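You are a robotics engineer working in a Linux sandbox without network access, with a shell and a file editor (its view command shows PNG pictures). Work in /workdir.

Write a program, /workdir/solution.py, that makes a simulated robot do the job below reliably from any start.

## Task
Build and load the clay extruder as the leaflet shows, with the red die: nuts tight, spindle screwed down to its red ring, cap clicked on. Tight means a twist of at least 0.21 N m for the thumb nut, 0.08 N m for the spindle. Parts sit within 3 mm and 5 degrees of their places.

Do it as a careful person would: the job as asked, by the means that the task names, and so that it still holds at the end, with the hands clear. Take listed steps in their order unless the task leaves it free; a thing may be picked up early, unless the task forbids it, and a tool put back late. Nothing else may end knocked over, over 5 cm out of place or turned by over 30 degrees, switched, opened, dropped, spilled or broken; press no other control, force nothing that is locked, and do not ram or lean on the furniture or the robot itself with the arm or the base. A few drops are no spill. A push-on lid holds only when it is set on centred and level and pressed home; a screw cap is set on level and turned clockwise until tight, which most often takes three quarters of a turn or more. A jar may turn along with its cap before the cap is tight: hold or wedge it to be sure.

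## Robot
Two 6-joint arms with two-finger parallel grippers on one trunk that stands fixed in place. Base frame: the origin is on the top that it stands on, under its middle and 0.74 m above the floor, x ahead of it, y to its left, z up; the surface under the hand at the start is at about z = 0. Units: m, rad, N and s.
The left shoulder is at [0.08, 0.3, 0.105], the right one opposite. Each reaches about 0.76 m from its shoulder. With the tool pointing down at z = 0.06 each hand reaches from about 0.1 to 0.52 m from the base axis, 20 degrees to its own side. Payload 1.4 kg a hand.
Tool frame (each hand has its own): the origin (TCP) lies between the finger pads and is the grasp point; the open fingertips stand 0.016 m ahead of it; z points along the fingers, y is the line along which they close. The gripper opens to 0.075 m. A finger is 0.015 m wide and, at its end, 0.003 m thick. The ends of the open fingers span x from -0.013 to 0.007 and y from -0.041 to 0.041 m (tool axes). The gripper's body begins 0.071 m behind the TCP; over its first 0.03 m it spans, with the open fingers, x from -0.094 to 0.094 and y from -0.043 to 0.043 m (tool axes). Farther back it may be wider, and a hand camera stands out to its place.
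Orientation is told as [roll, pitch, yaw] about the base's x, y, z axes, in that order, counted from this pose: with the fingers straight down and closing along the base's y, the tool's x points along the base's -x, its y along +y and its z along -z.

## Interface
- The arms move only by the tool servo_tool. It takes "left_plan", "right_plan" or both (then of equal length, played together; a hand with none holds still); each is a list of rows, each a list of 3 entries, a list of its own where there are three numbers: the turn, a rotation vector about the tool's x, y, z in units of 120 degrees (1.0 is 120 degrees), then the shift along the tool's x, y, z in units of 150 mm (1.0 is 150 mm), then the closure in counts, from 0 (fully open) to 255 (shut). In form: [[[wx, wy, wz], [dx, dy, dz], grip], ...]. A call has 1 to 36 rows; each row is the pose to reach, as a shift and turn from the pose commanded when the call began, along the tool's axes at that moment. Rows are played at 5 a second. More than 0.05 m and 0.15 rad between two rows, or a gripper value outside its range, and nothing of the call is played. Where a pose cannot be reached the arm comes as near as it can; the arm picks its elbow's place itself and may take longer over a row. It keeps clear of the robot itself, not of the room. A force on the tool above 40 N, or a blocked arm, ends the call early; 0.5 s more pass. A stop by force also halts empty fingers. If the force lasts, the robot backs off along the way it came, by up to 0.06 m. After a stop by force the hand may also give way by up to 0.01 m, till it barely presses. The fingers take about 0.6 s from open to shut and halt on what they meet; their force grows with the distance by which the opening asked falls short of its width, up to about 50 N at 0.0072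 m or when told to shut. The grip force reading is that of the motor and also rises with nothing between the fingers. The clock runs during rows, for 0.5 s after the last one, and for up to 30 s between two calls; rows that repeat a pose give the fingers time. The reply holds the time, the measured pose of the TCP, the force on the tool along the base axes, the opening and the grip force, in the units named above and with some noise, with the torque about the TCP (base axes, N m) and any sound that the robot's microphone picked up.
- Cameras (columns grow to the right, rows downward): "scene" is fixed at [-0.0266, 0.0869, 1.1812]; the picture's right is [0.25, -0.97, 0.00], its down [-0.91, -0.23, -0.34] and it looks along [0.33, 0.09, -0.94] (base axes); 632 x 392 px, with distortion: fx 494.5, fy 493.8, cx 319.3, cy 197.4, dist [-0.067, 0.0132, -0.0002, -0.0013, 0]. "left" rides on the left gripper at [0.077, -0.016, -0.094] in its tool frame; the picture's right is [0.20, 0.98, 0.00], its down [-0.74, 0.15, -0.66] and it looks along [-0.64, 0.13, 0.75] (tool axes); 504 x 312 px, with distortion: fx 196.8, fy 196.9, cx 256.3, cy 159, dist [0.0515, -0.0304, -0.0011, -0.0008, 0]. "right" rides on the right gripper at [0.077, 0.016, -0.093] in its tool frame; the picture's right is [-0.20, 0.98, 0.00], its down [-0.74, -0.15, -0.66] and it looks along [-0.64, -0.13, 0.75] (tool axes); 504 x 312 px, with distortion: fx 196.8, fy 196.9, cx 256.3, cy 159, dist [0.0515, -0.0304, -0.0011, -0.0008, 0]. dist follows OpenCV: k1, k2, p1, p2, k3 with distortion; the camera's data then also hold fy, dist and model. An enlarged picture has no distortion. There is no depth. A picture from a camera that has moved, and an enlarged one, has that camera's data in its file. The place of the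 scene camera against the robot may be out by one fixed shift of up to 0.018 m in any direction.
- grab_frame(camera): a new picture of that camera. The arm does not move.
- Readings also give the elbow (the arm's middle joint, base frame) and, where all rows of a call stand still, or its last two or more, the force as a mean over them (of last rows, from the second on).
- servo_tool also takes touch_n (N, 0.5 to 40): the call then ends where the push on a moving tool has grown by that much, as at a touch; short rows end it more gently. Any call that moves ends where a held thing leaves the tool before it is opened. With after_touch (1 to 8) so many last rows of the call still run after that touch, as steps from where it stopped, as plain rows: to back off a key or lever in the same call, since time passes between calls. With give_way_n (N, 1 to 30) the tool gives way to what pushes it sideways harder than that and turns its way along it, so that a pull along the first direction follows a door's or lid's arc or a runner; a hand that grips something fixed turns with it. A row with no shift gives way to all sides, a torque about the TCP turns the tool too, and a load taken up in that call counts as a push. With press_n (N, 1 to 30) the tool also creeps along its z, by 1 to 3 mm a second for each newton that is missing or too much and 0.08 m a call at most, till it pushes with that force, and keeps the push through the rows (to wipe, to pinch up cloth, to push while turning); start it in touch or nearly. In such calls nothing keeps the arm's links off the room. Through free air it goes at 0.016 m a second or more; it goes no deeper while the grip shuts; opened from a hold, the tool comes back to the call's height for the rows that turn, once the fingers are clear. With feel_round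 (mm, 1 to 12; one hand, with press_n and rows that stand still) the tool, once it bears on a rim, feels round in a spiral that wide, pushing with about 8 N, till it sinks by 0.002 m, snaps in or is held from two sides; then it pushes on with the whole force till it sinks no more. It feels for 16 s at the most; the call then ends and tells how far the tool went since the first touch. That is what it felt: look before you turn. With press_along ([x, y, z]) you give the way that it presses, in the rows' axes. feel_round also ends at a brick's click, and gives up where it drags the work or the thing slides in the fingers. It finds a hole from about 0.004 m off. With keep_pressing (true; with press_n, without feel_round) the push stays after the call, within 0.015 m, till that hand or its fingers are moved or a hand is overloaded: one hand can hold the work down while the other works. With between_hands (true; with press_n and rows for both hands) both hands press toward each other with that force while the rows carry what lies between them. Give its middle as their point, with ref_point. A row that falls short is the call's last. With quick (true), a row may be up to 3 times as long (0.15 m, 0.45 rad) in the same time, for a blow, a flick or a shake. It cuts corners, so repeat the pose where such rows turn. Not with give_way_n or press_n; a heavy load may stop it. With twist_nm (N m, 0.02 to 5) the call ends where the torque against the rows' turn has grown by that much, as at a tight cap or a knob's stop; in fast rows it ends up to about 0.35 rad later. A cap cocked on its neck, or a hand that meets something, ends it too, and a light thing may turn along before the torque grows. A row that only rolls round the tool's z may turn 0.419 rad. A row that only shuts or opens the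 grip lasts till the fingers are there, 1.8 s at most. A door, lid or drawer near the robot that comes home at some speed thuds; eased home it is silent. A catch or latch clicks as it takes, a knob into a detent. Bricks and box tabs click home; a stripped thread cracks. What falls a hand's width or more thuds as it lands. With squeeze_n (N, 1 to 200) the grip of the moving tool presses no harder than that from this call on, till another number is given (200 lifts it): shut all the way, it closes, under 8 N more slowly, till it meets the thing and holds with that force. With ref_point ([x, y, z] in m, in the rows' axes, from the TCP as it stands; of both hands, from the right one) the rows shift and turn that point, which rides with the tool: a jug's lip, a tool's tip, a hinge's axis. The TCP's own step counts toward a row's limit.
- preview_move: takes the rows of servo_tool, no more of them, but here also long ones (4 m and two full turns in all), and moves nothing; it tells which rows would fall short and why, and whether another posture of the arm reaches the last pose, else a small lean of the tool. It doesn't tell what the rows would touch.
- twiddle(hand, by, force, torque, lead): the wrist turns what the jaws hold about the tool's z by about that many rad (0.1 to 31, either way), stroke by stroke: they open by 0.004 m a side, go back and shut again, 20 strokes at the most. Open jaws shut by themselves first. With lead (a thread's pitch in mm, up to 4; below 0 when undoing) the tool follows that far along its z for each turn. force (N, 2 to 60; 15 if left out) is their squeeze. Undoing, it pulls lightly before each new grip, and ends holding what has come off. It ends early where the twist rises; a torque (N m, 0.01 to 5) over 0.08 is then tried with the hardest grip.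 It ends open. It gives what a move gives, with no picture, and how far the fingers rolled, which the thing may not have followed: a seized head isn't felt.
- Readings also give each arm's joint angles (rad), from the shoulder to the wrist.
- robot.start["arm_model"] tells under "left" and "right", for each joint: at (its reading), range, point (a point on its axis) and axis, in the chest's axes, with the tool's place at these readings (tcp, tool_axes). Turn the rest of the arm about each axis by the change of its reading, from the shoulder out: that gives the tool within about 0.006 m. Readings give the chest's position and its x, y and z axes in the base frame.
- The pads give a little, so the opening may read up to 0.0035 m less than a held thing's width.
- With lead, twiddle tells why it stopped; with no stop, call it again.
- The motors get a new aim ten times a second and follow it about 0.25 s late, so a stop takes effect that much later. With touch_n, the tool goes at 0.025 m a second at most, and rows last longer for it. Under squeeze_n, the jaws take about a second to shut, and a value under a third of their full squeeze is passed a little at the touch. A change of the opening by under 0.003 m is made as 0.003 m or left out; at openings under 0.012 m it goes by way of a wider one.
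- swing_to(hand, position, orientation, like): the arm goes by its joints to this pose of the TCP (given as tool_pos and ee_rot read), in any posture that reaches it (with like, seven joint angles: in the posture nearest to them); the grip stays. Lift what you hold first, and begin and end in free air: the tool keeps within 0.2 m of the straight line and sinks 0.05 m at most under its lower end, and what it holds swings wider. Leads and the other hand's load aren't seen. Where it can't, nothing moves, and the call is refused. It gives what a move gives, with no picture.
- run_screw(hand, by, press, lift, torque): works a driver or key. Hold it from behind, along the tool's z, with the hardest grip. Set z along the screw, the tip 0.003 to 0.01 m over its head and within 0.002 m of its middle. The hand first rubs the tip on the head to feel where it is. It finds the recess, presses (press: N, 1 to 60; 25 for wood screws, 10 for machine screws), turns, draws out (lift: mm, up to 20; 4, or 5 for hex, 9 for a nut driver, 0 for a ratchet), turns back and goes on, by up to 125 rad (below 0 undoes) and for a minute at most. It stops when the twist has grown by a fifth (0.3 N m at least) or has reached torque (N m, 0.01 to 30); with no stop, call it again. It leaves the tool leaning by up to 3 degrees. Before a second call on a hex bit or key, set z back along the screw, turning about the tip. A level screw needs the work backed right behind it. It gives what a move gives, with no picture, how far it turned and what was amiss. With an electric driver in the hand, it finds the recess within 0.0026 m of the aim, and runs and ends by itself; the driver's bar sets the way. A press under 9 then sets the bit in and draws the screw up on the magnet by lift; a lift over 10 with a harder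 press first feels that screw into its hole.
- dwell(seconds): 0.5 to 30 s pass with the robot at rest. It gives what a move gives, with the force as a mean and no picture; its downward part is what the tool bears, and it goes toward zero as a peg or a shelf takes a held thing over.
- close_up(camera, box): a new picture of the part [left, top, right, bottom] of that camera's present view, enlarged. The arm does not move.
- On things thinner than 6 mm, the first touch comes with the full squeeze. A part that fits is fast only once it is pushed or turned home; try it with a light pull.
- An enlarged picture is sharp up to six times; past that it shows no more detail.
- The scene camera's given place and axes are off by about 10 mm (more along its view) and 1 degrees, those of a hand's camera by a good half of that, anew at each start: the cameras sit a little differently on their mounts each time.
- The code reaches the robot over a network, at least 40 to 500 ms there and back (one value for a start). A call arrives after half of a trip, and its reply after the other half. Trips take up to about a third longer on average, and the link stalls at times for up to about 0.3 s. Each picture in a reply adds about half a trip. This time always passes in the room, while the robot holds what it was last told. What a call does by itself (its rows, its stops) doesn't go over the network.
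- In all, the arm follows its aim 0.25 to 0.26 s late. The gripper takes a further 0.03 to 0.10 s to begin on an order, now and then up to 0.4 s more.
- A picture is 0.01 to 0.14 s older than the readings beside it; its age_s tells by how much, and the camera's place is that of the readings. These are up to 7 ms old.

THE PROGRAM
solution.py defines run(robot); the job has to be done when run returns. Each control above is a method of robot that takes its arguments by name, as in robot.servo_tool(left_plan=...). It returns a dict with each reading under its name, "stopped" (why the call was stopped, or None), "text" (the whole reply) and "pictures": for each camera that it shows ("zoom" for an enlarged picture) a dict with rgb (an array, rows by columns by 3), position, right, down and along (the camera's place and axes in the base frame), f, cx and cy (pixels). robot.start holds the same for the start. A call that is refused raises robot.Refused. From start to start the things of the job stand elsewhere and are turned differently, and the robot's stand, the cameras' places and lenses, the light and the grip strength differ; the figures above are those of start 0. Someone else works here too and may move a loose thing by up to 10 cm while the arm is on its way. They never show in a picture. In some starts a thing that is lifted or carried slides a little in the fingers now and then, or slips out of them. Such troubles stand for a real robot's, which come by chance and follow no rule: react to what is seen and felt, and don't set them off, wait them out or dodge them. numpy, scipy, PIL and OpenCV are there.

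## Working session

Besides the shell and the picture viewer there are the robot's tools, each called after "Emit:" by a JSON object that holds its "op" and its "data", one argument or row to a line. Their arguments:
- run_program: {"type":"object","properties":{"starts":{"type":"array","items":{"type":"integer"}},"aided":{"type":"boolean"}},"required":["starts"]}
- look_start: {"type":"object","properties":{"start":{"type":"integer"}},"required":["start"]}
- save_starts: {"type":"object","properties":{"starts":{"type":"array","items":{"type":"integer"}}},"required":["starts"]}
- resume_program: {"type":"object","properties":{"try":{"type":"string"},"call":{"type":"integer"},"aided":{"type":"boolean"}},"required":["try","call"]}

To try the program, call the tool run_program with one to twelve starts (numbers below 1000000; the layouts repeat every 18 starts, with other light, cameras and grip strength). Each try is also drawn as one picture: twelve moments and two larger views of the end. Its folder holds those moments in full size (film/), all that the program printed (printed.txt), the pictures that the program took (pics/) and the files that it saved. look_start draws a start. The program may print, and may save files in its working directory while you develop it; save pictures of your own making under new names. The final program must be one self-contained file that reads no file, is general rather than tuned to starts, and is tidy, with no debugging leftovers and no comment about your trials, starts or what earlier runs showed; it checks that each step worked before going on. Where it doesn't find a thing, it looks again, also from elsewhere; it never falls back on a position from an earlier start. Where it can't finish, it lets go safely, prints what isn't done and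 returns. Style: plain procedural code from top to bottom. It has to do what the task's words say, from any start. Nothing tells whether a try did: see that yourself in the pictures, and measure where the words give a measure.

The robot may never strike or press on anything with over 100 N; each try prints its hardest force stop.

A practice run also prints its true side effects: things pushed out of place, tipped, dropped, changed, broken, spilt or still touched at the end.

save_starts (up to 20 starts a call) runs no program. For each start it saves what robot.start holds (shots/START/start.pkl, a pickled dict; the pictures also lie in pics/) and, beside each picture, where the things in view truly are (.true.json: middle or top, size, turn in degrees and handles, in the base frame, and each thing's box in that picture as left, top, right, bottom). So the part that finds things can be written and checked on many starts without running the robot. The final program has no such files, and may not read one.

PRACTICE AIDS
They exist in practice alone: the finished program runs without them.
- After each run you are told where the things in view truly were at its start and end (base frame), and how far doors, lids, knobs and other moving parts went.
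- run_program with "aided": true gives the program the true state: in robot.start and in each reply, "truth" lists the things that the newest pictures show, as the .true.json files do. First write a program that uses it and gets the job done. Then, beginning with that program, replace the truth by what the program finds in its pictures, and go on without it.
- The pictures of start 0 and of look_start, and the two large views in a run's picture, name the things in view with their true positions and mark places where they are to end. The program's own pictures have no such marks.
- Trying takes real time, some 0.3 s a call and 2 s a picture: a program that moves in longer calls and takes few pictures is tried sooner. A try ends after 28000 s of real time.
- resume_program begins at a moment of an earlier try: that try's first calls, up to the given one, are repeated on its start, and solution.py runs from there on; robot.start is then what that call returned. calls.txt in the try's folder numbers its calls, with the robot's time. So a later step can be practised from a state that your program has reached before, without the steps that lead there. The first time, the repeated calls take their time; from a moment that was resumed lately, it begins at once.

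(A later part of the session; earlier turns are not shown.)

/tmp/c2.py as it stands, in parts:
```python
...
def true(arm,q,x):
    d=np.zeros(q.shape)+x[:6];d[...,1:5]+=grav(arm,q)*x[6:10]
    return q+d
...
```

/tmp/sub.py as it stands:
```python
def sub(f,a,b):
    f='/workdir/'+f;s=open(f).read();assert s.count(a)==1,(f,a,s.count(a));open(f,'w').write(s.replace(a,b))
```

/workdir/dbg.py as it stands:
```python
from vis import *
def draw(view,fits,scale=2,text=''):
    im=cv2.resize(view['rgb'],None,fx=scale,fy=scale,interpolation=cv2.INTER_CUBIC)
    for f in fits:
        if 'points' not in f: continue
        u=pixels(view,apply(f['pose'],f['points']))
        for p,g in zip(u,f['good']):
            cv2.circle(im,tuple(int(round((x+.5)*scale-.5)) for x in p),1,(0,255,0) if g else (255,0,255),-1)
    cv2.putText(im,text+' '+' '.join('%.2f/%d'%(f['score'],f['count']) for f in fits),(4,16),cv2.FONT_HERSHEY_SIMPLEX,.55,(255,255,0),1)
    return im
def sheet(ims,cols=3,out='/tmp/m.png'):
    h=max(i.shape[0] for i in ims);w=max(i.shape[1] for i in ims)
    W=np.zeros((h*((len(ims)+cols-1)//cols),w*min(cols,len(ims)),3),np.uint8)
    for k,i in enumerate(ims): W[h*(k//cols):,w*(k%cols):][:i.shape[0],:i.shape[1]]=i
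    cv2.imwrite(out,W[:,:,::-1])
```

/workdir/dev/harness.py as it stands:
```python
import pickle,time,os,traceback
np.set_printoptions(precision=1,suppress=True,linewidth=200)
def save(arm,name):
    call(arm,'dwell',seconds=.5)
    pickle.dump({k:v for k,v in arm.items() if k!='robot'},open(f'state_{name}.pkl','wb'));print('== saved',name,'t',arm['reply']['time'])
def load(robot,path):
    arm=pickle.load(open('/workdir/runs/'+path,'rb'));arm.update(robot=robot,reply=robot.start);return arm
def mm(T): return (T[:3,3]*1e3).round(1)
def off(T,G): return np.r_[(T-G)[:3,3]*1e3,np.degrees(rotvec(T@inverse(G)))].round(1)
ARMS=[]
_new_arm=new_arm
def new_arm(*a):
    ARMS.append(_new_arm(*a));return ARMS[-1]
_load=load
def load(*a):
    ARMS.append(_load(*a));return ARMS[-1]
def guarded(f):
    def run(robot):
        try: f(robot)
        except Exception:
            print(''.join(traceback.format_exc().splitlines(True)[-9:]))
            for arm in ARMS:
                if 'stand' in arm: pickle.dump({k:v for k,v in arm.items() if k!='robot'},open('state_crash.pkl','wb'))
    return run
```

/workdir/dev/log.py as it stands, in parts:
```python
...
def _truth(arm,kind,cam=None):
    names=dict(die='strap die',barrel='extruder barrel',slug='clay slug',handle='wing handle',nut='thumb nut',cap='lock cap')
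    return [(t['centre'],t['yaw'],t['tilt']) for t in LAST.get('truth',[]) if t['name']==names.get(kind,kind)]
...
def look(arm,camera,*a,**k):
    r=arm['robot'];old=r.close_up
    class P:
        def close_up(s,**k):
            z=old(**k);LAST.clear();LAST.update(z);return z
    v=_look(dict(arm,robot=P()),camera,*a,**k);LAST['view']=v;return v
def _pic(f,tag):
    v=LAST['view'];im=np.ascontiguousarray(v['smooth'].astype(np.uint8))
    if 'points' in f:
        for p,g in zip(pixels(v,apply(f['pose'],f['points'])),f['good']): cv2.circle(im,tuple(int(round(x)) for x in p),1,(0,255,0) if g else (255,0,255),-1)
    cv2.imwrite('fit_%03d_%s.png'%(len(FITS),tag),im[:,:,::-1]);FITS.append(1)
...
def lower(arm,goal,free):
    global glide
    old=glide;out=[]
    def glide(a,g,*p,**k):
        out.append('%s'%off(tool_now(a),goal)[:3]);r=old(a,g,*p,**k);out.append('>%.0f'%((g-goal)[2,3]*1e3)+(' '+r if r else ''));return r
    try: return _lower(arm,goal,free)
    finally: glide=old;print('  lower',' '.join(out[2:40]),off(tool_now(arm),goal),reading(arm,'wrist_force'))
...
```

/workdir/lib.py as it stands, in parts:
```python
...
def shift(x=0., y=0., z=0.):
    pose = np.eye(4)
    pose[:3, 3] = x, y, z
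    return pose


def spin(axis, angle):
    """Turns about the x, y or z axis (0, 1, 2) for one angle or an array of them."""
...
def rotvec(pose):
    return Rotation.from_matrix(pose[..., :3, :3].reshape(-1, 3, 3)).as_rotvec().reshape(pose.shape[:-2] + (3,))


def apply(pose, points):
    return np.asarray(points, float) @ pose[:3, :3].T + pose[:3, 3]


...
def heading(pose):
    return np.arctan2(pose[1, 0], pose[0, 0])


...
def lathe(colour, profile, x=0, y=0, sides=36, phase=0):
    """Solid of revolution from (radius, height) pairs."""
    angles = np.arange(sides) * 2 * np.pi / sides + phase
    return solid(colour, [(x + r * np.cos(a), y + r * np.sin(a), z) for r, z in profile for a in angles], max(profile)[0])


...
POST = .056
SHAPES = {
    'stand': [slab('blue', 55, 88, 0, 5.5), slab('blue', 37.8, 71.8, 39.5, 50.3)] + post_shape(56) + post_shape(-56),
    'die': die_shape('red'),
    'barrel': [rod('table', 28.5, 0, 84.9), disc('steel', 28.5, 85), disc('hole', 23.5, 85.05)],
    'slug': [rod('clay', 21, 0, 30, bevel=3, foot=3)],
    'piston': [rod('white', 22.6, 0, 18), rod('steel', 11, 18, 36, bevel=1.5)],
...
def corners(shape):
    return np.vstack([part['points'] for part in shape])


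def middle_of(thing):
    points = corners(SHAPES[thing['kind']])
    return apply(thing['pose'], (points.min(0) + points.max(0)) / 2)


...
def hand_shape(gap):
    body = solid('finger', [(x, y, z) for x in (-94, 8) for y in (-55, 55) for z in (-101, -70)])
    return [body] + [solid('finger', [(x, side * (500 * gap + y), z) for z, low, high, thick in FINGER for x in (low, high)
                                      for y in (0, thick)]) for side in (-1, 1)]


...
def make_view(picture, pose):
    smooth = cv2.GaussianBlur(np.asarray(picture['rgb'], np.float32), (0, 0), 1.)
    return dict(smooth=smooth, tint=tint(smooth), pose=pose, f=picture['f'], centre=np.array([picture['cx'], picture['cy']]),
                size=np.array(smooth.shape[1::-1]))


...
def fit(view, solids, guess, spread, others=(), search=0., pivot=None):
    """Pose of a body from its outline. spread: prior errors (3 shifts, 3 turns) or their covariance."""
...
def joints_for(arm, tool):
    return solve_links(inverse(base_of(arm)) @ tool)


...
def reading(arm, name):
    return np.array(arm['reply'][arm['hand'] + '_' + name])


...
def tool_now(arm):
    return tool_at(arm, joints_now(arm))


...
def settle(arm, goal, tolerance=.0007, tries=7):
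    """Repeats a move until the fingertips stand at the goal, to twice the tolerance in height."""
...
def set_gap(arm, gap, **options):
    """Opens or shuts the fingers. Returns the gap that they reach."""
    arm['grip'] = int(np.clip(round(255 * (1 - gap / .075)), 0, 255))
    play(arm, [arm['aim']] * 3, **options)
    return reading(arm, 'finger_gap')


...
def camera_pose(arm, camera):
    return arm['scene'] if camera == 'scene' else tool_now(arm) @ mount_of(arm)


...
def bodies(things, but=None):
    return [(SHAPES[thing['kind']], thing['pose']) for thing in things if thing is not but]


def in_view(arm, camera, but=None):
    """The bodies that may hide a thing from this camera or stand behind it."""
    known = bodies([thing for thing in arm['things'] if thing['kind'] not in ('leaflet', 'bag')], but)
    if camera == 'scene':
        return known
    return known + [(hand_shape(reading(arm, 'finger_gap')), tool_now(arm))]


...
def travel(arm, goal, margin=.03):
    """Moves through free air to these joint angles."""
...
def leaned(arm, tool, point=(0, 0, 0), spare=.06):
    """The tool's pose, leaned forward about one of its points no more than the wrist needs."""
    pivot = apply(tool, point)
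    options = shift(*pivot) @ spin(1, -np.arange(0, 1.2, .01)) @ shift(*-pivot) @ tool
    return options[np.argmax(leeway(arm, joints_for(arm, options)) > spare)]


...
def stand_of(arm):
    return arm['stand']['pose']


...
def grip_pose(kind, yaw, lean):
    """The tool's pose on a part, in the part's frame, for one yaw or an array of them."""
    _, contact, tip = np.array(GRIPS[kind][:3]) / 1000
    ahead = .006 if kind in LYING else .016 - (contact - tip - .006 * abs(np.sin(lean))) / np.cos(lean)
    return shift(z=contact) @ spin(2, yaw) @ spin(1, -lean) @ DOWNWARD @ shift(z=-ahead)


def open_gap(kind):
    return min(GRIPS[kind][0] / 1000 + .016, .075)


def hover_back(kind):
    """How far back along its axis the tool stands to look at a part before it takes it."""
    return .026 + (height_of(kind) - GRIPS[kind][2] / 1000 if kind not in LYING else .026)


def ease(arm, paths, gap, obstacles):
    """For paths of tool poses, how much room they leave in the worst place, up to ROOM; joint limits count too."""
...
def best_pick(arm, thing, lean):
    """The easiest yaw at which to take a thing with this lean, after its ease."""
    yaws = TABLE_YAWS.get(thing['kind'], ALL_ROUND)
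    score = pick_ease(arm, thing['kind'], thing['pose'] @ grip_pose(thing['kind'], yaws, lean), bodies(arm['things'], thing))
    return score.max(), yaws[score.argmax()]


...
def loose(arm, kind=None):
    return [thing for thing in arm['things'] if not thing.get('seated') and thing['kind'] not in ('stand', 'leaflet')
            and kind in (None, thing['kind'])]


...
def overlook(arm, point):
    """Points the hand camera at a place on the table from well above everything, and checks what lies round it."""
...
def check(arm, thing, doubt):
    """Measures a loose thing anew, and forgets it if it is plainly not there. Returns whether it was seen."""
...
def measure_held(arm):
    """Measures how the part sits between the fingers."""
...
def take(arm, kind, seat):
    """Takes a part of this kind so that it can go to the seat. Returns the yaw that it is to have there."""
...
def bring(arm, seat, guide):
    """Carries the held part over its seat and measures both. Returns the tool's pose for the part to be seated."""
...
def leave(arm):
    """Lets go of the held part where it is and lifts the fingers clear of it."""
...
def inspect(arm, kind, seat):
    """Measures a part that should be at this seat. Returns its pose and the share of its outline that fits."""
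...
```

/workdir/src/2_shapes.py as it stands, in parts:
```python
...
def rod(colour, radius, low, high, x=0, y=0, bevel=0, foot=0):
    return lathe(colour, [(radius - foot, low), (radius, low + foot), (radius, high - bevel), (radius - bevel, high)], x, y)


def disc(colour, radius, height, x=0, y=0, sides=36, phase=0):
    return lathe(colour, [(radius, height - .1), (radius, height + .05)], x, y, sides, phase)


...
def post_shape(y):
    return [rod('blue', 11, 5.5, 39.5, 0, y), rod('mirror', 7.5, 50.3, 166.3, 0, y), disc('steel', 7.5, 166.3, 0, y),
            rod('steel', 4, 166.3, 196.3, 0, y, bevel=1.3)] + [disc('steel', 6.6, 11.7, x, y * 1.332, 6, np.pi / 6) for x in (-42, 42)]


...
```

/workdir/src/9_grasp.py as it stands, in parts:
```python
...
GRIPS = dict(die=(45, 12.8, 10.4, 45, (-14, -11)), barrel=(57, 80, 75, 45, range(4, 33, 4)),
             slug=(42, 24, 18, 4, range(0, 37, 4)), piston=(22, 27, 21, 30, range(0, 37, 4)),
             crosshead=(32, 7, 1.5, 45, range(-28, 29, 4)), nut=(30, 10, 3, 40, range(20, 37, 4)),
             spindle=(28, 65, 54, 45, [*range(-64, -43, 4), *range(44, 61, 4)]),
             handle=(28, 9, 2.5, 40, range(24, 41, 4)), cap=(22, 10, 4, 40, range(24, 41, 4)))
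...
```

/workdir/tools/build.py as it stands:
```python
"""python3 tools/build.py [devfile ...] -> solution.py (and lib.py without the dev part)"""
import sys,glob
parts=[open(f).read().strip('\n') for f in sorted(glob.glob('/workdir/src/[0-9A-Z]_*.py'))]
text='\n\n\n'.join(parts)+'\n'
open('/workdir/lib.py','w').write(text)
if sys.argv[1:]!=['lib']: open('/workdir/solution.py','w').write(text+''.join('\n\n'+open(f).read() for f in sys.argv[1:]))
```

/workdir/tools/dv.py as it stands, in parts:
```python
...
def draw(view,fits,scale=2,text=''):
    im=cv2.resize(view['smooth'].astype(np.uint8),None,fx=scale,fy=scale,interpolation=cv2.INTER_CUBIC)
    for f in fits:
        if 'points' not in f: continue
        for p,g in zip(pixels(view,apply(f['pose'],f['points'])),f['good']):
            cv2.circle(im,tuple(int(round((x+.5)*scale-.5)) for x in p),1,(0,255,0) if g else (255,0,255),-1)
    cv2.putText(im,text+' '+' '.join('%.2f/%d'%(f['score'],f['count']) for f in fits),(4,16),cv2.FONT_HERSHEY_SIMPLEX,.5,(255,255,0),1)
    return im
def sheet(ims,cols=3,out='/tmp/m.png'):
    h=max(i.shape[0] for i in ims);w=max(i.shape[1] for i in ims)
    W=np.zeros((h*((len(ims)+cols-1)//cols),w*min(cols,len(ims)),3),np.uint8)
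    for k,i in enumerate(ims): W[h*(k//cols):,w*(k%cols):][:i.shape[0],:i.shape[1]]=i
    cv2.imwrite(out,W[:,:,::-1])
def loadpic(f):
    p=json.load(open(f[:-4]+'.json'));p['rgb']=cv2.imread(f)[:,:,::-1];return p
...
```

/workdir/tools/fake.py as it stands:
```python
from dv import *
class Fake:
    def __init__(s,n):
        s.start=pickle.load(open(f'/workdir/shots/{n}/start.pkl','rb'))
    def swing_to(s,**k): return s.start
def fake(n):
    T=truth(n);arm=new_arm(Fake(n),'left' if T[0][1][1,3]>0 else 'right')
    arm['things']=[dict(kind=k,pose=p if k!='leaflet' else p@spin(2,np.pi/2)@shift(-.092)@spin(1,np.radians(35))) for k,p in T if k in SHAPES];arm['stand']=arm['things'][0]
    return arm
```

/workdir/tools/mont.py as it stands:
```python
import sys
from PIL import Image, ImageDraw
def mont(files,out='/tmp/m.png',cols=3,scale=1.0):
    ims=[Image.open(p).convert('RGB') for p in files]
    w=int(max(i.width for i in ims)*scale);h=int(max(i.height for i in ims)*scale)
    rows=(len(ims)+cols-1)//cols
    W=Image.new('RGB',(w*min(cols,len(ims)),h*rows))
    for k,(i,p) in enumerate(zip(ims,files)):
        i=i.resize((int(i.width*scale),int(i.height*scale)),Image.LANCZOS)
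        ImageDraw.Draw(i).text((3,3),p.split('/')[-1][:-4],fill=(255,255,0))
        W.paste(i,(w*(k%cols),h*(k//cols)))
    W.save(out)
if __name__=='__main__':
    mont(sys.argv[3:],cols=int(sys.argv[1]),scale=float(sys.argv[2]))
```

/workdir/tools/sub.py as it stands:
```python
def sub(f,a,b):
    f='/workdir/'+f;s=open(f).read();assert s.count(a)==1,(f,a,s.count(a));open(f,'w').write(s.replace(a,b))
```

Emit:
{"op": "resume_program", "data": {
  "try": "022_start7",
  "call": 87,
  "aided": true
}}

```text
start 7: the program ran to its end; ended at 637 s after 286 calls; force stops 0; side effects: extruder crosshead is still touched; picture: runs/028_start7/film.png
truly, at the start (base frame, m): strap die middle [0.232, 0.298, 0.008], turned -24.0 degrees; extruder barrel middle [0.149, 0.429, 0.043], turned 46.0 degrees; clay slug middle [0.473, 0.282, 0.015], turned -59.0 degrees; clay slug middle [0.362, 0.603, 0.015], turned -4.0 degrees; piston middle [0.463, 0.561, 0.018], turned 74.0 degrees; crosshead middle [0.158, 0.078, 0.007], turned -6.0 degrees; wing handle middle [0.207, 0.179, 0.009], turned -36.0 degrees; thumb nut middle [0.464, 0.361, 0.008], turned 102.0 degrees; thumb nut middle [0.311, 0.169, 0.008], turned 78.0 degrees; spindle middle [0.524, 0.174, 0.013], turned 5.0 degrees; lock cap middle [0.274, 0.073, 0.009], turned 115.0 degrees; long ware board middle [0.48, -0.2, 0.006], turned -88.0 degrees; star die middle [0.255, 0.43, 0.008], turned -70.0 degrees; spindle block middle [0.425, 0.1, 0.017], turned -90.0 degrees; leaflet middle [0.636, 0.525, 0.133], turned -89.0 degrees; coil die middle [0.265, 0.61, 0.008], turned -70.0 degrees
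truly, at the end (base frame, m): strap die middle [0.36, 0.299, 0.06], turned 87.0 degrees; extruder barrel middle [0.36, 0.299, 0.105], turned -44.0 degrees; clay slug middle [0.361, 0.302, 0.113], turned -89.0 degrees; clay slug middle [0.359, 0.299, 0.083], turned -45.0 degrees; piston middle [0.36, 0.3, 0.146], turned 44.0 degrees; crosshead middle [0.158, 0.077, 0.03], turned -6.0 degrees; wing handle middle [0.207, 0.179, 0.009], turned -36.0 degrees; thumb nut middle [0.464, 0.361, 0.008], turned 102.0 degrees; thumb nut middle [0.311, 0.169, 0.008], turned 78.0 degrees; spindle middle [0.524, 0.174, 0.013], turned 5.0 degrees; lock cap middle [0.274, 0.073, 0.009], turned 115.0 degrees; spindle block middle [0.425, 0.1, 0.017], turned -90.0 degrees; star die middle [0.255, 0.43, 0.008], turned -70.0 degrees; long ware board middle [0.48, -0.2, 0.006], turned -88.0 degrees
8 [-2.1  0.1 17.4] lean 32.9 side 0.7 [([0.358, 0.302, 0.122], -44.0, 1)]
  guide stand [ 0.5 -0.7 -0.5] 0.62/114
  lower [ 0.  -0.2  9.7] >4 [-0.1 -0.2  5.3] >-2 [ 0.1 -0.1 -0.6 -0.1 -0.1 -0.1] [ 0.9  0.2 -1.2]
  inspect barrel [ 0.8 -1.  -1.9 -0.   0.2  0. ] 0.75/142 [([0.361, 0.299, 0.105], -44.0, 0)]
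  held 432 slug gap 41.2 fit 0.59/94 [ 1.   0.1 18.9] lean 6.8 side -0.7 [([0.473, 0.282, 0.015], -59.0, 0)]
  grasp 403 slug True lean 12 [346.6 601.9   0. ] gap 41.2
  held 438 slug gap 41.2 fit 0.52/73 [ 1.  -0.1 17.9] lean 11.7 side -0.6 [([0.473, 0.282, 0.015], -59.0, 0)]
  held 441 slug gap 41.2 fit 0.62/91 [ 0.9 -0.  17.8] lean 13.0 side -0.1 [([0.473, 0.282, 0.015], -59.0, 0)]
  guide stand [-0.2 -0.7 -0.9] 0.71/160
  lower [ 0.  0. 18.] >12 [ 1.6  0.4 12. ] >5 [1.6 0.4 4.1] >-2 [ 1.7  0.2 -2.8 -0.1  0.3  0.1] [3.7 0.3 0.1]
  inspect slug [ 0.  0.  0.  0.  0. -0.] 0.00/0 [([0.473, 0.282, 0.015], -59.0, 0), ([0.36, 0.301, 0.083], -45.0, 0)]
  held 497 slug gap 41.6 fit 0.51/79 [-1.9  0.5 17.8] lean 10.2 side 0.2 [([0.471, 0.281, 0.031], -59.0, 1)]
  grasp 458 slug True lean 12 [458.8 283.5   0. ] gap 41.6
  held 503 slug gap 41.6 fit 0.50/77 [-0.7 -0.1 16.4] lean 12.2 side -0.3 [([0.358, 0.302, 0.182], -90.0, 3)]
  held 506 slug gap 41.6 fit 0.60/90 [-0.5 -0.3 15.9] lean 12.5 side -0.7 [([0.36, 0.299, 0.169], -90.0, 1)]
  guide stand [-0.4  0.3 -0.5] 0.67/152
  lower [ 0.1 -0.6 18.1] >12 [ 0.9 -0.5 10.7] >5 [ 0.7 -0.6  4.1] >-2 [ 0.3 -0.6 -3.  -0.   0.5 -0.1] [ 1.3 -0.2 -0.9]
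  inspect slug [ 0.  0.  0.  0.  0. -0.] 0.00/0 [([0.361, 0.301, 0.113], -89.0, 0), ([0.359, 0.299, 0.083], -45.0, 0)]
  held 572 piston gap 20.8 fit 0.95/144 [-2.  -0.  18.5] lean 13.5 side -0.0 [([0.463, 0.56, 0.043], 74.0, 0)]
  grasp 536 piston True lean 12 [447.6 560.7   0. ] gap 20.8
  held 577 piston gap 20.8 fit 0.71/97 [-2.  -0.2 17.9] lean 15.0 side -0.3 [([0.359, 0.301, 0.179], 44.0, 0)]
  held 580 piston gap 20.8 fit 0.71/94 [-2.  -0.  18.1] lean 14.6 side 0.1 [([0.359, 0.3, 0.171], 44.0, 2)]
  guide stand [-0.2 -0.  -0.7] 0.65/148
  lower [ 0.5 -0.3 21.3] >14 [ 0.3 -0.1 12.9] >6 [ 0.5 -0.3  4.6] >-2 [ 0.2 -0.4  0.1 -0.  -0.1 -0.1] [0.1 0.3 0.6]
  inspect piston [-0.  -0.4 14.  -1.3  0.1  0. ] 0.15/8 [([0.36, 0.3, 0.146], 44.0, 0)]
== saved loaded t 605.3
  held 635 crosshead gap 32.0 fit 0.78/128 [-3.   0.4 15.6] lean -1.6 side -0.3 [([0.158, 0.077, 0.029], -6.0, 0)]
  grasp 613 crosshead True lean 0 [145.5  77.5   0. ] gap 32.0
0.0
== saved took_crosshead t 637.0
```

```bash
cd /workdir && head -12 runs/028_start7/printed.txt | cut -c1-160; tail -1 runs/028_start7/calls.txt; cat > dev/t2.py <<'E'
def run(robot):
    arm=load(robot,'028_start7/state_took_crosshead.pkl');S=stand_of(arm);H=arm['held']['pose']
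    flat=S@shift(z=.199)@spin(2,np.pi/2)
    T=leaned(arm,flat@inverse(H),H[:3,3],.03);seat=shift(z=-.009)@T@H;print('tilt',off(seat,flat))
    goal=bring(arm,seat,arm['stand']);save(arm,'over');lower(arm,goal,.009)
    measure_held(arm)
    leave(arm);inspect(arm,'crosshead',S@shift(z=.1663)@spin(2,np.pi/2));print(arm['reply']['text'][-200:])
    arm['things'].append(dict(kind='crosshead',pose=S@shift(z=.1663)@spin(2,np.pi/2),seated=True));save(arm,'crosshead')
run=guarded(run)
E
python3 tools/build.py dev/harness.py dev/log.py dev/t2.py
```

```text
  not seen die FORGOTTEN
  grasp 162 die False lean -11 [217.7 298.7   0. ] gap 60.8
  held 241 die gap 44.0 fit 0.96/173 [-1.6  0.  17.1] lean 18.9 side 0.3 [([0.203, 0.339, 0.031], -24.0, 1)]
  grasp 215 die True lean 18 [188.2 338.8   0. ] gap 44.0
  laid [362.4 -35.9  27.5]
  not seen cap kept
  held 305 die gap 43.6 fit 0.97/154 [ 1.4 -0.1 17.3] lean -11.9 side -0.2 [([0.369, -0.041, 0.024], 148.0, 1)]
  grasp 265 die True lean -11 [359.2 -41.2   0. ] gap 43.6
  held 312 die gap 43.6 fit 0.96/154 [ 1.4 -0.2 17.2] lean -11.5 side -0.3 [([0.368, 0.299, 0.173], 87.0, 17)]
  held 317 die gap 43.6 fit 0.97/155 [ 1.5 -0.3 17.1] lean -11.5 side -0.6 [([0.362, 0.299, 0.073], 87.0, 0)]
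  guide stand [-1.   0.4 -0.7] 0.77/221
  lower [-0.3 -0.8  7. ] >-2 [-0.  -0.5  0.8  0.2 -0.2 -0.2] [ 1.  -0.2  0.2]
373 637.0 s dwell
```

Emit:
{"op": "resume_program", "data": {
  "try": "028_start7",
  "call": 373,
  "aided": true
}}

```text
start 7: the program ran to its end; ended at 671 s after 21 calls; force stops 0; side effects: none; picture: runs/029_start7/film.png
truly, at the start (base frame, m): strap die middle [0.232, 0.298, 0.008], turned -24.0 degrees; extruder barrel middle [0.149, 0.429, 0.043], turned 46.0 degrees; clay slug middle [0.473, 0.282, 0.015], turned -59.0 degrees; clay slug middle [0.362, 0.603, 0.015], turned -4.0 degrees; piston middle [0.463, 0.561, 0.018], turned 74.0 degrees; crosshead middle [0.158, 0.078, 0.007], turned -6.0 degrees; wing handle middle [0.207, 0.179, 0.009], turned -36.0 degrees; thumb nut middle [0.464, 0.361, 0.008], turned 102.0 degrees; thumb nut middle [0.311, 0.169, 0.008], turned 78.0 degrees; spindle middle [0.524, 0.174, 0.013], turned 5.0 degrees; lock cap middle [0.274, 0.073, 0.009], turned 115.0 degrees; long ware board middle [0.48, -0.2, 0.006], turned -88.0 degrees; star die middle [0.255, 0.43, 0.008], turned -70.0 degrees; spindle block middle [0.425, 0.1, 0.017], turned -90.0 degrees; leaflet middle [0.636, 0.525, 0.133], turned -89.0 degrees; coil die middle [0.265, 0.61, 0.008], turned -70.0 degrees
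truly, at the end (base frame, m): strap die middle [0.36, 0.3, 0.06], turned 87.0 degrees; extruder barrel middle [0.361, 0.3, 0.105], turned -44.0 degrees; clay slug middle [0.361, 0.297, 0.113], turned -88.0 degrees; clay slug middle [0.363, 0.3, 0.083], turned -49.0 degrees; piston middle [0.36, 0.3, 0.146], turned 44.0 degrees; crosshead middle [0.36, 0.3, 0.174], turned 89.0 degrees; wing handle middle [0.207, 0.179, 0.009], turned -36.0 degrees; thumb nut middle [0.464, 0.361, 0.008], turned 102.0 degrees; thumb nut middle [0.311, 0.169, 0.008], turned 78.0 degrees; spindle middle [0.524, 0.174, 0.013], turned 5.0 degrees; lock cap middle [0.274, 0.073, 0.009], turned 115.0 degrees; star die middle [0.255, 0.43, 0.008], turned -70.0 degrees; spindle block middle [0.425, 0.1, 0.017], turned -90.0 degrees; leaflet middle [0.636, 0.525, 0.133], turned -89.0 degrees; coil die middle [0.265, 0.61, 0.008], turned -70.0 degrees
tilt [ 0.  0. -9. -0. -8. -0.]
  held 642 crosshead gap 32.0 fit 0.71/74 [-2.1  0.2 15. ] lean -1.4 side -0.3 [([0.362, 0.295, 0.212], 89.0, 11)]
  held 645 crosshead gap 32.0 fit 0.74/93 [-2.7  0.4 15.7] lean -1.7 side -0.5 [([0.36, 0.296, 0.212], 90.0, 9)]
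  guide stand [-1.3  0.6  0. ] 1.00/38
== saved over t 647.8
  lower [0.7 0.1 8.2] >4 [1.3 0.3 2.7] >-2 [ 1.3  0.2 -3.8  0.   0.3 -0.1] [ 0.1  0.2 -2.2]
  held 664 crosshead gap 32.0 fit 0.70/90 [-3.4  0.7 16.4] lean -1.9 side -0.8 [([0.36, 0.299, 0.197], 90.0, 8)]
  inspect crosshead [-0.5  0.7 -1.2  1.1 -0.2 -0.6] 0.84/90 [([0.36, 0.3, 0.174], 89.0, 0)]
t_elbow: [0.091, -0.2091, 0.3419]
left joints allow a turn about the tool's z of: [0.698, -0.524]
chest position: [-0.0, 0.0001, 0.1051]
chest axes: [[1.0, 0.0, 0.0], [0.0, 1.0, 0.0], [0.0, 0.0, 1.0]]
== saved crosshead t 671.2
```

```bash
cd /workdir
cat > /tmp/g2.py <<'E'
import sys;sys.path.insert(0,'/workdir/tools')
from fake import *
Y=np.radians(np.arange(-180,180,5))
for n in (7,1):
  arm=fake(n);S=stand_of(arm);obs=[(SHAPES['stand'],S),(SHAPES['crosshead'],S@shift(z=.167)@spin(2,np.pi/2))]
  for kind,y,z in (('nut',POST,.197),('nut',-POST,.197),('nut',POST,.181),('spindle',0,.181),('spindle',0,.165)):
    row=[]
    for lean in (10,15,20,25,30,35,40,45,50,55,60,-45,-55):
        T=S@shift(0,y,z)@grip_pose(kind,Y,np.radians(lean))
        ok=ease(arm,T[:,None],.04,obs)>0
        best=(0,0)
        for i in range(len(Y)):
            j=i
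            while j<i+72 and ok[j%72]: j+=1
            if j-i>best[0]: best=(j-i,i)
        row.append('%d:%d@%d'%(lean,max(best[0]-1,0)*5,best[1]*5-180))
    print(n,kind,y,z,*row)
E
python3 /tmp/g2.py
```

```text
7 nut 0.056 0.197 10:0@-180 15:60@-20 20:100@-40 25:110@-45 30:120@-50 35:120@-50 40:125@-50 45:130@-55 50:130@-55 55:125@-50 60:120@-50 -45:20@-125 -55:20@125
7 nut -0.056 0.197 10:0@-180 15:60@-40 20:100@-60 25:110@-65 30:120@-70 35:120@-70 40:125@-75 45:130@-75 50:130@-75 55:125@-75 60:125@-75 -45:20@-145 -55:20@-145
7 nut 0.056 0.181 10:40@-10 15:100@-40 20:120@-50 25:130@-55 30:130@-55 35:130@-55 40:130@-55 45:130@-55 50:130@-55 55:125@-55 60:120@-55 -45:25@120 -55:20@125
7 spindle 0 0.181 10:0@-180 15:0@-180 20:0@-180 25:70@-35 30:90@-45 35:100@-50 40:110@-55 45:110@-55 50:110@-55 55:120@-60 60:120@-60 -45:10@-135 -55:15@-135
7 spindle 0 0.165 10:0@-180 15:0@-180 20:60@-30 25:90@-45 30:100@-50 35:110@-55 40:120@-60 45:120@-60 50:120@-60 55:120@-60 60:120@-60 -45:15@-135 -55:15@-135
1 nut 0.056 0.197 10:0@-180 15:35@10 20:85@-15 25:105@-25 30:115@-30 35:125@-35 40:125@-35 45:125@-35 50:125@-35 55:125@-35 60:115@-35 -45:20@-105 -55:20@140
1 nut -0.056 0.197 10:0@-180 15:65@-25 20:95@-40 25:110@-45 30:120@-50 35:125@-55 40:125@-55 45:125@-55 50:125@-55 55:125@-55 60:125@-55 -45:25@-130 -55:25@-130
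1 nut 0.056 0.181 10:0@-180 15:85@-15 20:115@-30 25:125@-35 30:130@-40 35:135@-40 40:135@-40 45:135@-40 50:135@-40 55:120@-40 60:120@-40 -45:25@135 -55:20@140
1 spindle 0 0.181 10:0@-180 15:0@-180 20:0@-180 25:65@-15 30:90@-25 35:100@-30 40:105@-35 45:115@-40 50:115@-40 55:115@-40 60:120@-40 -45:10@-115 -55:15@-115
1 spindle 0 0.165 10:0@-180 15:0@-180 20:60@-10 25:90@-25 30:105@-35 35:115@-40 40:115@-40 45:120@-40 50:125@-45 55:125@-45 60:125@-45 -45:15@-115 -55:15@-115
```

```bash
cd /workdir && python3 - <<'E'
import sys;sys.path.insert(0,'tools')
from sub import sub
sub('src/9_grasp.py','nut=(30, 10, 3, 40, range(20, 37, 4))','nut=(30, 11, 4, 40, range(27, 40, 4))')
sub('src/9_grasp.py','[*range(-64, -43, 4), *range(44, 61, 4)]','range(44, 61, 4)')
sub('src/2_shapes.py',"""rod('mirror', 7.5, 50.3, 166.3, 0, y), disc('steel', 7.5, 166.3, 0, y),
            rod('steel', 4, 166.3, 196.3, 0, y, bevel=1.3)]""","""rod('mirror', 7.5, 50.3, 166.7, 0, y), disc('steel', 7.5, 166.7, 0, y),
            rod('steel', 4, 166.7, 196.7, 0, y, bevel=1.3)]""")
E
cat > dev/t2.py <<'E'
def stroke_yaws(arm,kind,seat,grip):
    yaws=np.radians(np.arange(-120,121,4))
    ok=ease(arm,(seat@spin(2,yaws)@grip)[:,None],GRIPS[kind][0]/1000+.012,bodies(arm['things']))>0
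    runs=max(np.split(np.arange(len(yaws)),np.flatnonzero(~ok)),key=len)
    return yaws[runs[ok[runs]]][::-1]
def run(robot):
    arm=load(robot,'029_start7/state_crosshead.pkl');S=stand_of(arm);arm['things'][-1]['pose'][2,3]=.167
    seat=shift(*apply(S,[0,POST,.197]));take(arm,'nut',seat);save(arm,'took_nut')
    Y=stroke_yaws(arm,'nut',seat,inverse(arm['held']['pose']));print(np.degrees(Y[[0,-1]]))
    goal=bring(arm,seat@spin(2,Y[0]),arm['stand'])
    def show(tag):
        look(arm,'left',[seat[:3,3]],.03);print(tag,off(tool_now(arm)@arm['held']['pose'],seat),reading(arm,'wrist_force'),reading(arm,'torque')*100,[t for t in _truth(arm,'nut') if t[0][2]>.1],[l for l in arm['reply']['text'].split('\n') if 'sound' in l]);_pic({},'n')
    glide(arm,shift(z=.003)@goal);settle(arm,shift(z=.003)@goal);show(3);save(arm,'over')
    for z in (0,-.003,-.006,-.009):
        glide(arm,shift(z=z)@goal);show(z)
    arm['shift']=goal@arm['held']['pose'];save(arm,'down')
run=guarded(run)
E
python3 tools/build.py dev/harness.py dev/log.py dev/t2.py; tail -1 runs/029_start7/calls.txt
```

```text
394 671.2 s dwell
```

Emit:
{"op": "resume_program", "data": {
  "try": "029_start7",
  "call": 394,
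  "aided": true
}}

```text
start 7: the program ran to its end; ended at 751 s after 49 calls; force stops 0; side effects: extruder nut is still touched; picture: runs/030_start7/film.png
truly, at the start (base frame, m): strap die middle [0.232, 0.298, 0.008], turned -24.0 degrees; extruder barrel middle [0.149, 0.429, 0.043], turned 46.0 degrees; clay slug middle [0.473, 0.282, 0.015], turned -59.0 degrees; clay slug middle [0.362, 0.603, 0.015], turned -4.0 degrees; piston middle [0.463, 0.561, 0.018], turned 74.0 degrees; crosshead middle [0.158, 0.078, 0.007], turned -6.0 degrees; wing handle middle [0.207, 0.179, 0.009], turned -36.0 degrees; thumb nut middle [0.464, 0.361, 0.008], turned 102.0 degrees; thumb nut middle [0.311, 0.169, 0.008], turned 78.0 degrees; spindle middle [0.524, 0.174, 0.013], turned 5.0 degrees; lock cap middle [0.274, 0.073, 0.009], turned 115.0 degrees; long ware board middle [0.48, -0.2, 0.006], turned -88.0 degrees; star die middle [0.255, 0.43, 0.008], turned -70.0 degrees; spindle block middle [0.425, 0.1, 0.017], turned -90.0 degrees; leaflet middle [0.636, 0.525, 0.133], turned -89.0 degrees; coil die middle [0.265, 0.61, 0.008], turned -70.0 degrees
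truly, at the end (base frame, m): strap die middle [0.36, 0.3, 0.06], turned 87.0 degrees; extruder barrel middle [0.361, 0.3, 0.105], turned -44.0 degrees; piston middle [0.36, 0.3, 0.146], turned 44.0 degrees; crosshead middle [0.36, 0.3, 0.174], turned 89.0 degrees; wing handle middle [0.207, 0.179, 0.009], turned -36.0 degrees; thumb nut middle [0.361, 0.353, 0.205], turned -145.0 degrees; thumb nut middle [0.311, 0.169, 0.008], turned 78.0 degrees; spindle middle [0.524, 0.174, 0.013], turned 5.0 degrees; lock cap middle [0.274, 0.073, 0.009], turned 115.0 degrees; star die middle [0.255, 0.43, 0.008], turned -70.0 degrees; spindle block middle [0.425, 0.1, 0.017], turned -90.0 degrees; leaflet middle [0.636, 0.525, 0.133], turned -89.0 degrees; coil die middle [0.265, 0.61, 0.008], turned -70.0 degrees
  held 711 nut gap 28.4 fit 0.65/89 [ 0.8  0.4 16.9] lean 27.5 side 1.2 [([0.462, 0.361, 0.026], 103.0, 1)]
  grasp 677 nut True lean 27 [448.7 361.5   0. ] gap 28.4
== saved took_nut t 713.7
[ 68. -52.]
  held 721 nut gap 28.4 fit 0.73/95 [ 0.2  0.7 17.7] lean 26.9 side 2.0 [([0.36, 0.353, 0.223], -145.0, 4)]
  held 723 nut gap 28.4 fit 0.72/92 [ 0.3  0.7 17.5] lean 27.0 side 2.0 [([0.363, 0.353, 0.213], -144.0, 1)]
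  guide stand [0. 0. 0.] 0.00/0
3 [-0.2 -0.9  1.  -0.2  0.5 68.1] [ 0.5 -0.3  0.1] [-2.  0.  2.] [([0.361, 0.352, 0.208], -144.0, 2)] []
== saved over t 739.9
0 [ 0.9 -0.7 -1.7 -0.2  0.4 68.1] [ 1.7 -0.1  0. ] [-1.  0.  1.] [([0.362, 0.353, 0.205], -144.0, 2)] []
-0.003 [ 0.9 -1.2 -2.2 -0.4 -0.  68. ] [1.2 0.2 1.3] [-7. -2.  2.] [([0.361, 0.353, 0.205], -144.0, 1)] []
-0.006 [ 0.8 -0.8 -2.4 -0.4 -0.3 68. ] [ 2.1 -0.8  3.4] [-1.  5. -4.] [([0.361, 0.353, 0.205], -145.0, 1)] []
-0.009 [ 1.  -0.8 -2.7 -1.  -1.1 67.9] [-0.1  0.2  2.5] [3. 4. 0.] [([0.361, 0.353, 0.205], -145.0, 0)] []
== saved down t 750.7
```

```bash
cd /workdir && python3 tools/mont.py 3 1 runs/030_start7/fit_00[0-4]*.png runs/030_start7/fit_008*.png
```

```text
(no output)
```

View /tmp/m.png

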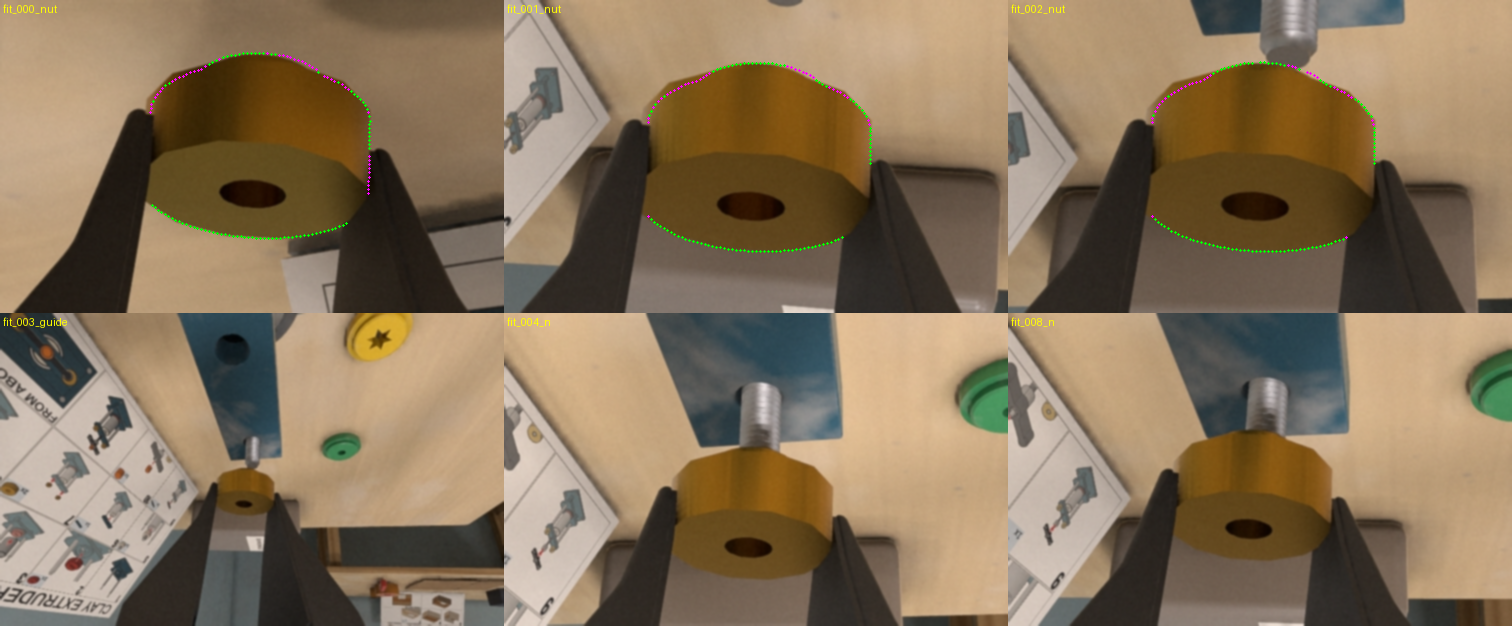

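```bash
cd /workdir && cat old/geo.py 2>/dev/null | head -40; ls runs/030_start7/pics/*zoom.png | tail -12 | tr '\n' ' '; cat >> tools/dv.py <<'E'
def state(p): return pickle.load(open('/workdir/runs/'+p,'rb'))
def off(T,G): return np.r_[(T-G)[:3,3]*1e3,np.degrees(rotvec(T@inverse(G)))].round(1)
E
cat > /tmp/n.py <<'E'
import sys;sys.path.insert(0,'/workdir/tools')
from dv import *
arm=state('030_start7/state_over.pkl');fs=sorted(glob.glob('/workdir/runs/030_start7/pics/*zoom.png'))
v=make_view(loadpic(fs[-5]),camera_pose(arm,'left'));T=tool_now(arm);hand=[(hand_shape(.0284),T)]
S=stand_of(arm);print(mm:=S[:3,3]*1e3,np.degrees(heading(S)))
ims=[]
for R,h0,rb in ((15,6,9),(15,5,9),(15,6,8),(15,4,8),(15,6,7),(15,7,7)):
    shape=[lathe('brass',[(R,h0),(R,16)],sides=12,phase=np.pi/12),rod('brass',rb,0,h0)]
    g=T@arm['held']['pose'];ax=np.kron(np.eye(2),T[:3,:3]);sp=ax@np.diag(np.square([.003,.001,.003,.015,.08,.015]))@ax.T
    sp[5,5]+=.1**2
    f=fit(v,shape,g,sp,hand,search=.004);f=fit(v,shape,f['pose'],sp,hand)
    P=inverse(T)@f['pose'];print(R,h0,rb,'%.2f %.2f'%(f['score'],np.std(f['miss'][f['good']])),apply(P,[0,0,.011])*1e3,off(f['pose'],S@shift(0,.056,.197)))
    ims.append(draw(v,[f],2)[200:600,250:750])
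sheet(ims,3)
E
python3 /tmp/n.py
```

```text
runs/030_start7/pics/453_zoom.png runs/030_start7/pics/454_zoom.png runs/030_start7/pics/457_zoom.png runs/030_start7/pics/471_zoom.png runs/030_start7/pics/474_zoom.png runs/030_start7/pics/476_zoom.png runs/030_start7/pics/477_zoom.png runs/030_start7/pics/486_zoom.png runs/030_start7/pics/489_zoom.png runs/030_start7/pics/492_zoom.png runs/030_start7/pics/494_zoom.png runs/030_start7/pics/496_zoom.png [346.99 300.51   0.  ] 0.31075209324733943
15 6 9 0.74 0.60 [ 0.02  0.45 17.81] [ 0.  -0.9  0.8  0.1  1.4 73.4]
15 5 9 0.77 0.65 [-0.63  0.74 19.09] [ 0.3  0.7 -0.   1.3 -0.4 70.9]
15 6 8 0.72 0.71 [ 0.41  0.38 18.47] [ 0.3 -0.1  0.1  3.  -2.3 68.6]
15 4 8 0.92 0.44 [ 0.08  0.3  17.5 ] [-0.  -1.3  1.1  0.1  2.5 78.1]
15 6 7 0.90 0.64 [ 2.74 -0.53 15.28] [-0.4 -4.1  1.9  2.4 -0.5 75.9]
15 7 7 0.72 0.78 [ 1.92 -0.11 17.18] [ 0.1 -1.8  0.6  4.4 -3.7 67.6]
```

View /tmp/m.png

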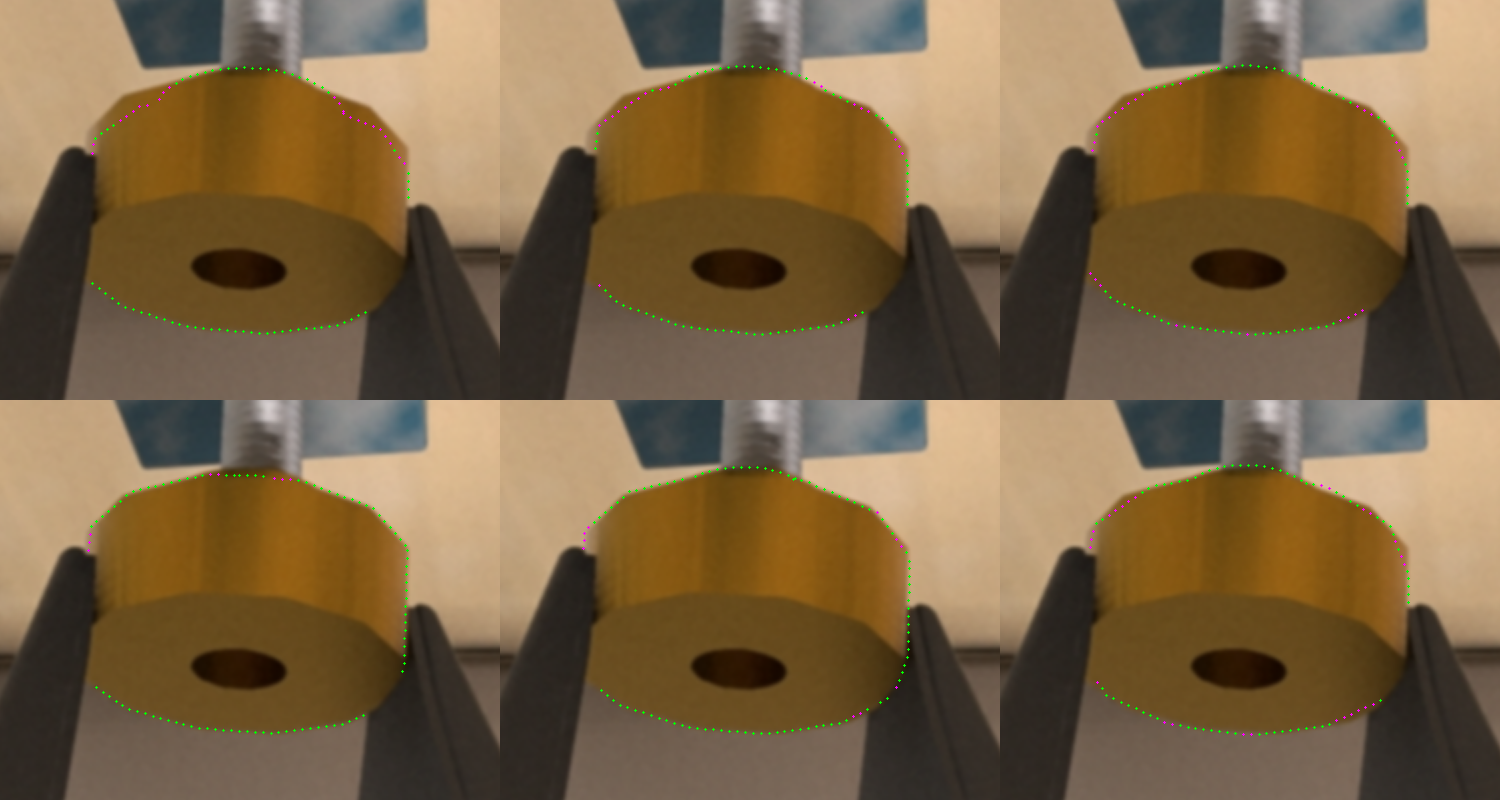

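```bash
cd /workdir && grep -h -A8 -E '"(thumb nut|crosshead|spindle|wing handle|lock cap)"' shots/7/pics/*scene.true.json | head -0; python3 - <<'E'
import json,glob
for t in json.load(open(glob.glob('/workdir/shots/7/pics/*scene.true.json')[0]))['things']: print({k:v for k,v in t.items() if k in('name','size','handles','top')})
E
cat > dev/t3.py <<'E'
def run(robot):
    arm=load(robot,'029_start7/state_crosshead.pkl');th=loose(arm,'nut')[0];kind='nut'
    overlook(arm,middle_of(th));th=loose(arm,'nut')[0];lean=np.radians(27);yaw=best_pick(arm,th,lean)[1];grip=grip_pose(kind,yaw,lean)
    travel(arm,joints_for(arm,th['pose']@grip@shift(z=-hover_back(kind))));set_gap(arm,open_gap(kind));check(arm,th,.008);goal=th['pose']@grip
    def show(tag,P):
        v=look(arm,'left',apply(P,corners(SHAPES[kind])),.012);f=fit(v,SHAPES[kind],P,[.003]*3+[.01,.01,.001],in_view(arm,'left',th),search=.005);_pic(f,'p')
        print(tag,'tool',off(tool_now(arm),goal),'seen',off(f['pose'],th['pose']),'%.2f'%f['score'],reading(arm,'wrist_force'),_truth(arm,kind)[:1])
    show('hover',th['pose']);glide(arm,goal);settle(arm,goal,.001);show('down',th['pose'])
    set_gap(arm,0,squeeze_n=40);show('shut',th['pose']);H=inverse(tool_now(arm))@th['pose']
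    for z in (.008,.025): glide(arm,shift(z=z)@goal);show(z,tool_now(arm)@H)
run=guarded(run)
E
python3 tools/build.py dev/harness.py dev/log.py dev/t3.py
```

```text
{'name': 'strap die', 'size': [0.056, 0.056, 0.016]}
{'name': 'extruder barrel', 'size': [0.057, 0.057, 0.085]}
{'name': 'clay slug', 'size': [0.042, 0.042, 0.03]}
{'name': 'clay slug', 'size': [0.042, 0.042, 0.03]}
{'name': 'piston', 'size': [0.045, 0.045, 0.036]}
{'name': 'crosshead', 'size': [0.146, 0.032, 0.014]}
{'name': 'wing handle', 'size': [0.124, 0.028, 0.018]}
{'name': 'thumb nut', 'size': [0.03, 0.03, 0.016]}
{'name': 'thumb nut', 'size': [0.03, 0.03, 0.016]}
{'name': 'spindle', 'size': [0.028, 0.028, 0.101]}
{'name': 'lock cap', 'size': [0.022, 0.022, 0.017]}
{'name': 'long ware board', 'size': [0.2, 0.42, 0.012]}
{'name': 'star die', 'size': [0.056, 0.056, 0.016]}
{'name': 'spindle block', 'size': [0.07, 0.07, 0.034]}
{'name': 'leaflet', 'size': [0.42, 0.193, 0.265]}
{'name': 'coil die', 'size': [0.056, 0.056, 0.016]}
```

Emit:
{"op": "resume_program", "data": {
  "try": "029_start7",
  "call": 394,
  "aided": true
}}

```text
start 7: the program ran to its end; ended at 714 s after 27 calls; force stops 0; side effects: extruder nut is still touched; picture: runs/031_start7/film.png
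truly, at the start (base frame, m): strap die middle [0.232, 0.298, 0.008], turned -24.0 degrees; extruder barrel middle [0.149, 0.429, 0.043], turned 46.0 degrees; clay slug middle [0.473, 0.282, 0.015], turned -59.0 degrees; clay slug middle [0.362, 0.603, 0.015], turned -4.0 degrees; piston middle [0.463, 0.561, 0.018], turned 74.0 degrees; crosshead middle [0.158, 0.078, 0.007], turned -6.0 degrees; wing handle middle [0.207, 0.179, 0.009], turned -36.0 degrees; thumb nut middle [0.464, 0.361, 0.008], turned 102.0 degrees; thumb nut middle [0.311, 0.169, 0.008], turned 78.0 degrees; spindle middle [0.524, 0.174, 0.013], turned 5.0 degrees; lock cap middle [0.274, 0.073, 0.009], turned 115.0 degrees; long ware board middle [0.48, -0.2, 0.006], turned -88.0 degrees; star die middle [0.255, 0.43, 0.008], turned -70.0 degrees; spindle block middle [0.425, 0.1, 0.017], turned -90.0 degrees; leaflet middle [0.636, 0.525, 0.133], turned -89.0 degrees; coil die middle [0.265, 0.61, 0.008], turned -70.0 degrees
truly, at the end (base frame, m): strap die middle [0.36, 0.3, 0.06], turned 87.0 degrees; extruder barrel middle [0.361, 0.3, 0.105], turned -44.0 degrees; piston middle [0.36, 0.3, 0.146], turned 44.0 degrees; crosshead middle [0.36, 0.3, 0.174], turned 89.0 degrees; wing handle middle [0.207, 0.179, 0.009], turned -36.0 degrees; thumb nut middle [0.459, 0.36, 0.021], turned 103.0 degrees; thumb nut middle [0.311, 0.169, 0.008], turned 78.0 degrees; spindle middle [0.524, 0.174, 0.013], turned 5.0 degrees; lock cap middle [0.274, 0.073, 0.009], turned 115.0 degrees; star die middle [0.255, 0.43, 0.008], turned -70.0 degrees; leaflet middle [0.636, 0.525, 0.133], turned -89.0 degrees; spindle block middle [0.425, 0.1, 0.017], turned -90.0 degrees; coil die middle [0.265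, 0.61, 0.008], turned -70.0 degrees
hover tool [-16.9  12.8  25.6  -0.1   2.    0.6] seen [ 1.3 -0.9 -1.2 -0.1  0.   0. ] 0.92 [ 0.8  0.5 -0.6] [([0.464, 0.361, 0.008], 102.0, 0)]
down tool [ 0.4  0.6  2.1  0.2 -0.4  0. ] seen [ 0.9  0.4 -2.  -0.   0.2 -0. ] 0.90 [-2.3 -0.9 -1.2] [([0.464, 0.361, 0.008], 102.0, 0)]
shut tool [ 0.6  0.4  2.5  0.2 -0.4  0. ] seen [ 1.1 -0.2 -1.8 -0.  -0.   0. ] 0.78 [ 0.5  0.  -0.2] [([0.464, 0.361, 0.008], 103.0, 0)]
0.008 tool [-3.1 -0.4  3.2 -0.   0.5  0. ] seen [-2.8 -1.2 -1.2 -0.3  0.9 -0. ] 0.75 [-1.2 -0.5 -0.3] [([0.46, 0.36, 0.009], 103.0, 1)]
0.025 tool [-3.8 -0.7 16.6 -0.3  1.3 -0. ] seen [-3.7 -1.8 12.  -0.5  1.8 -0.1] 0.68 [ 0.7  0.6 -2.3] [([0.459, 0.36, 0.021], 103.0, 2)]
```

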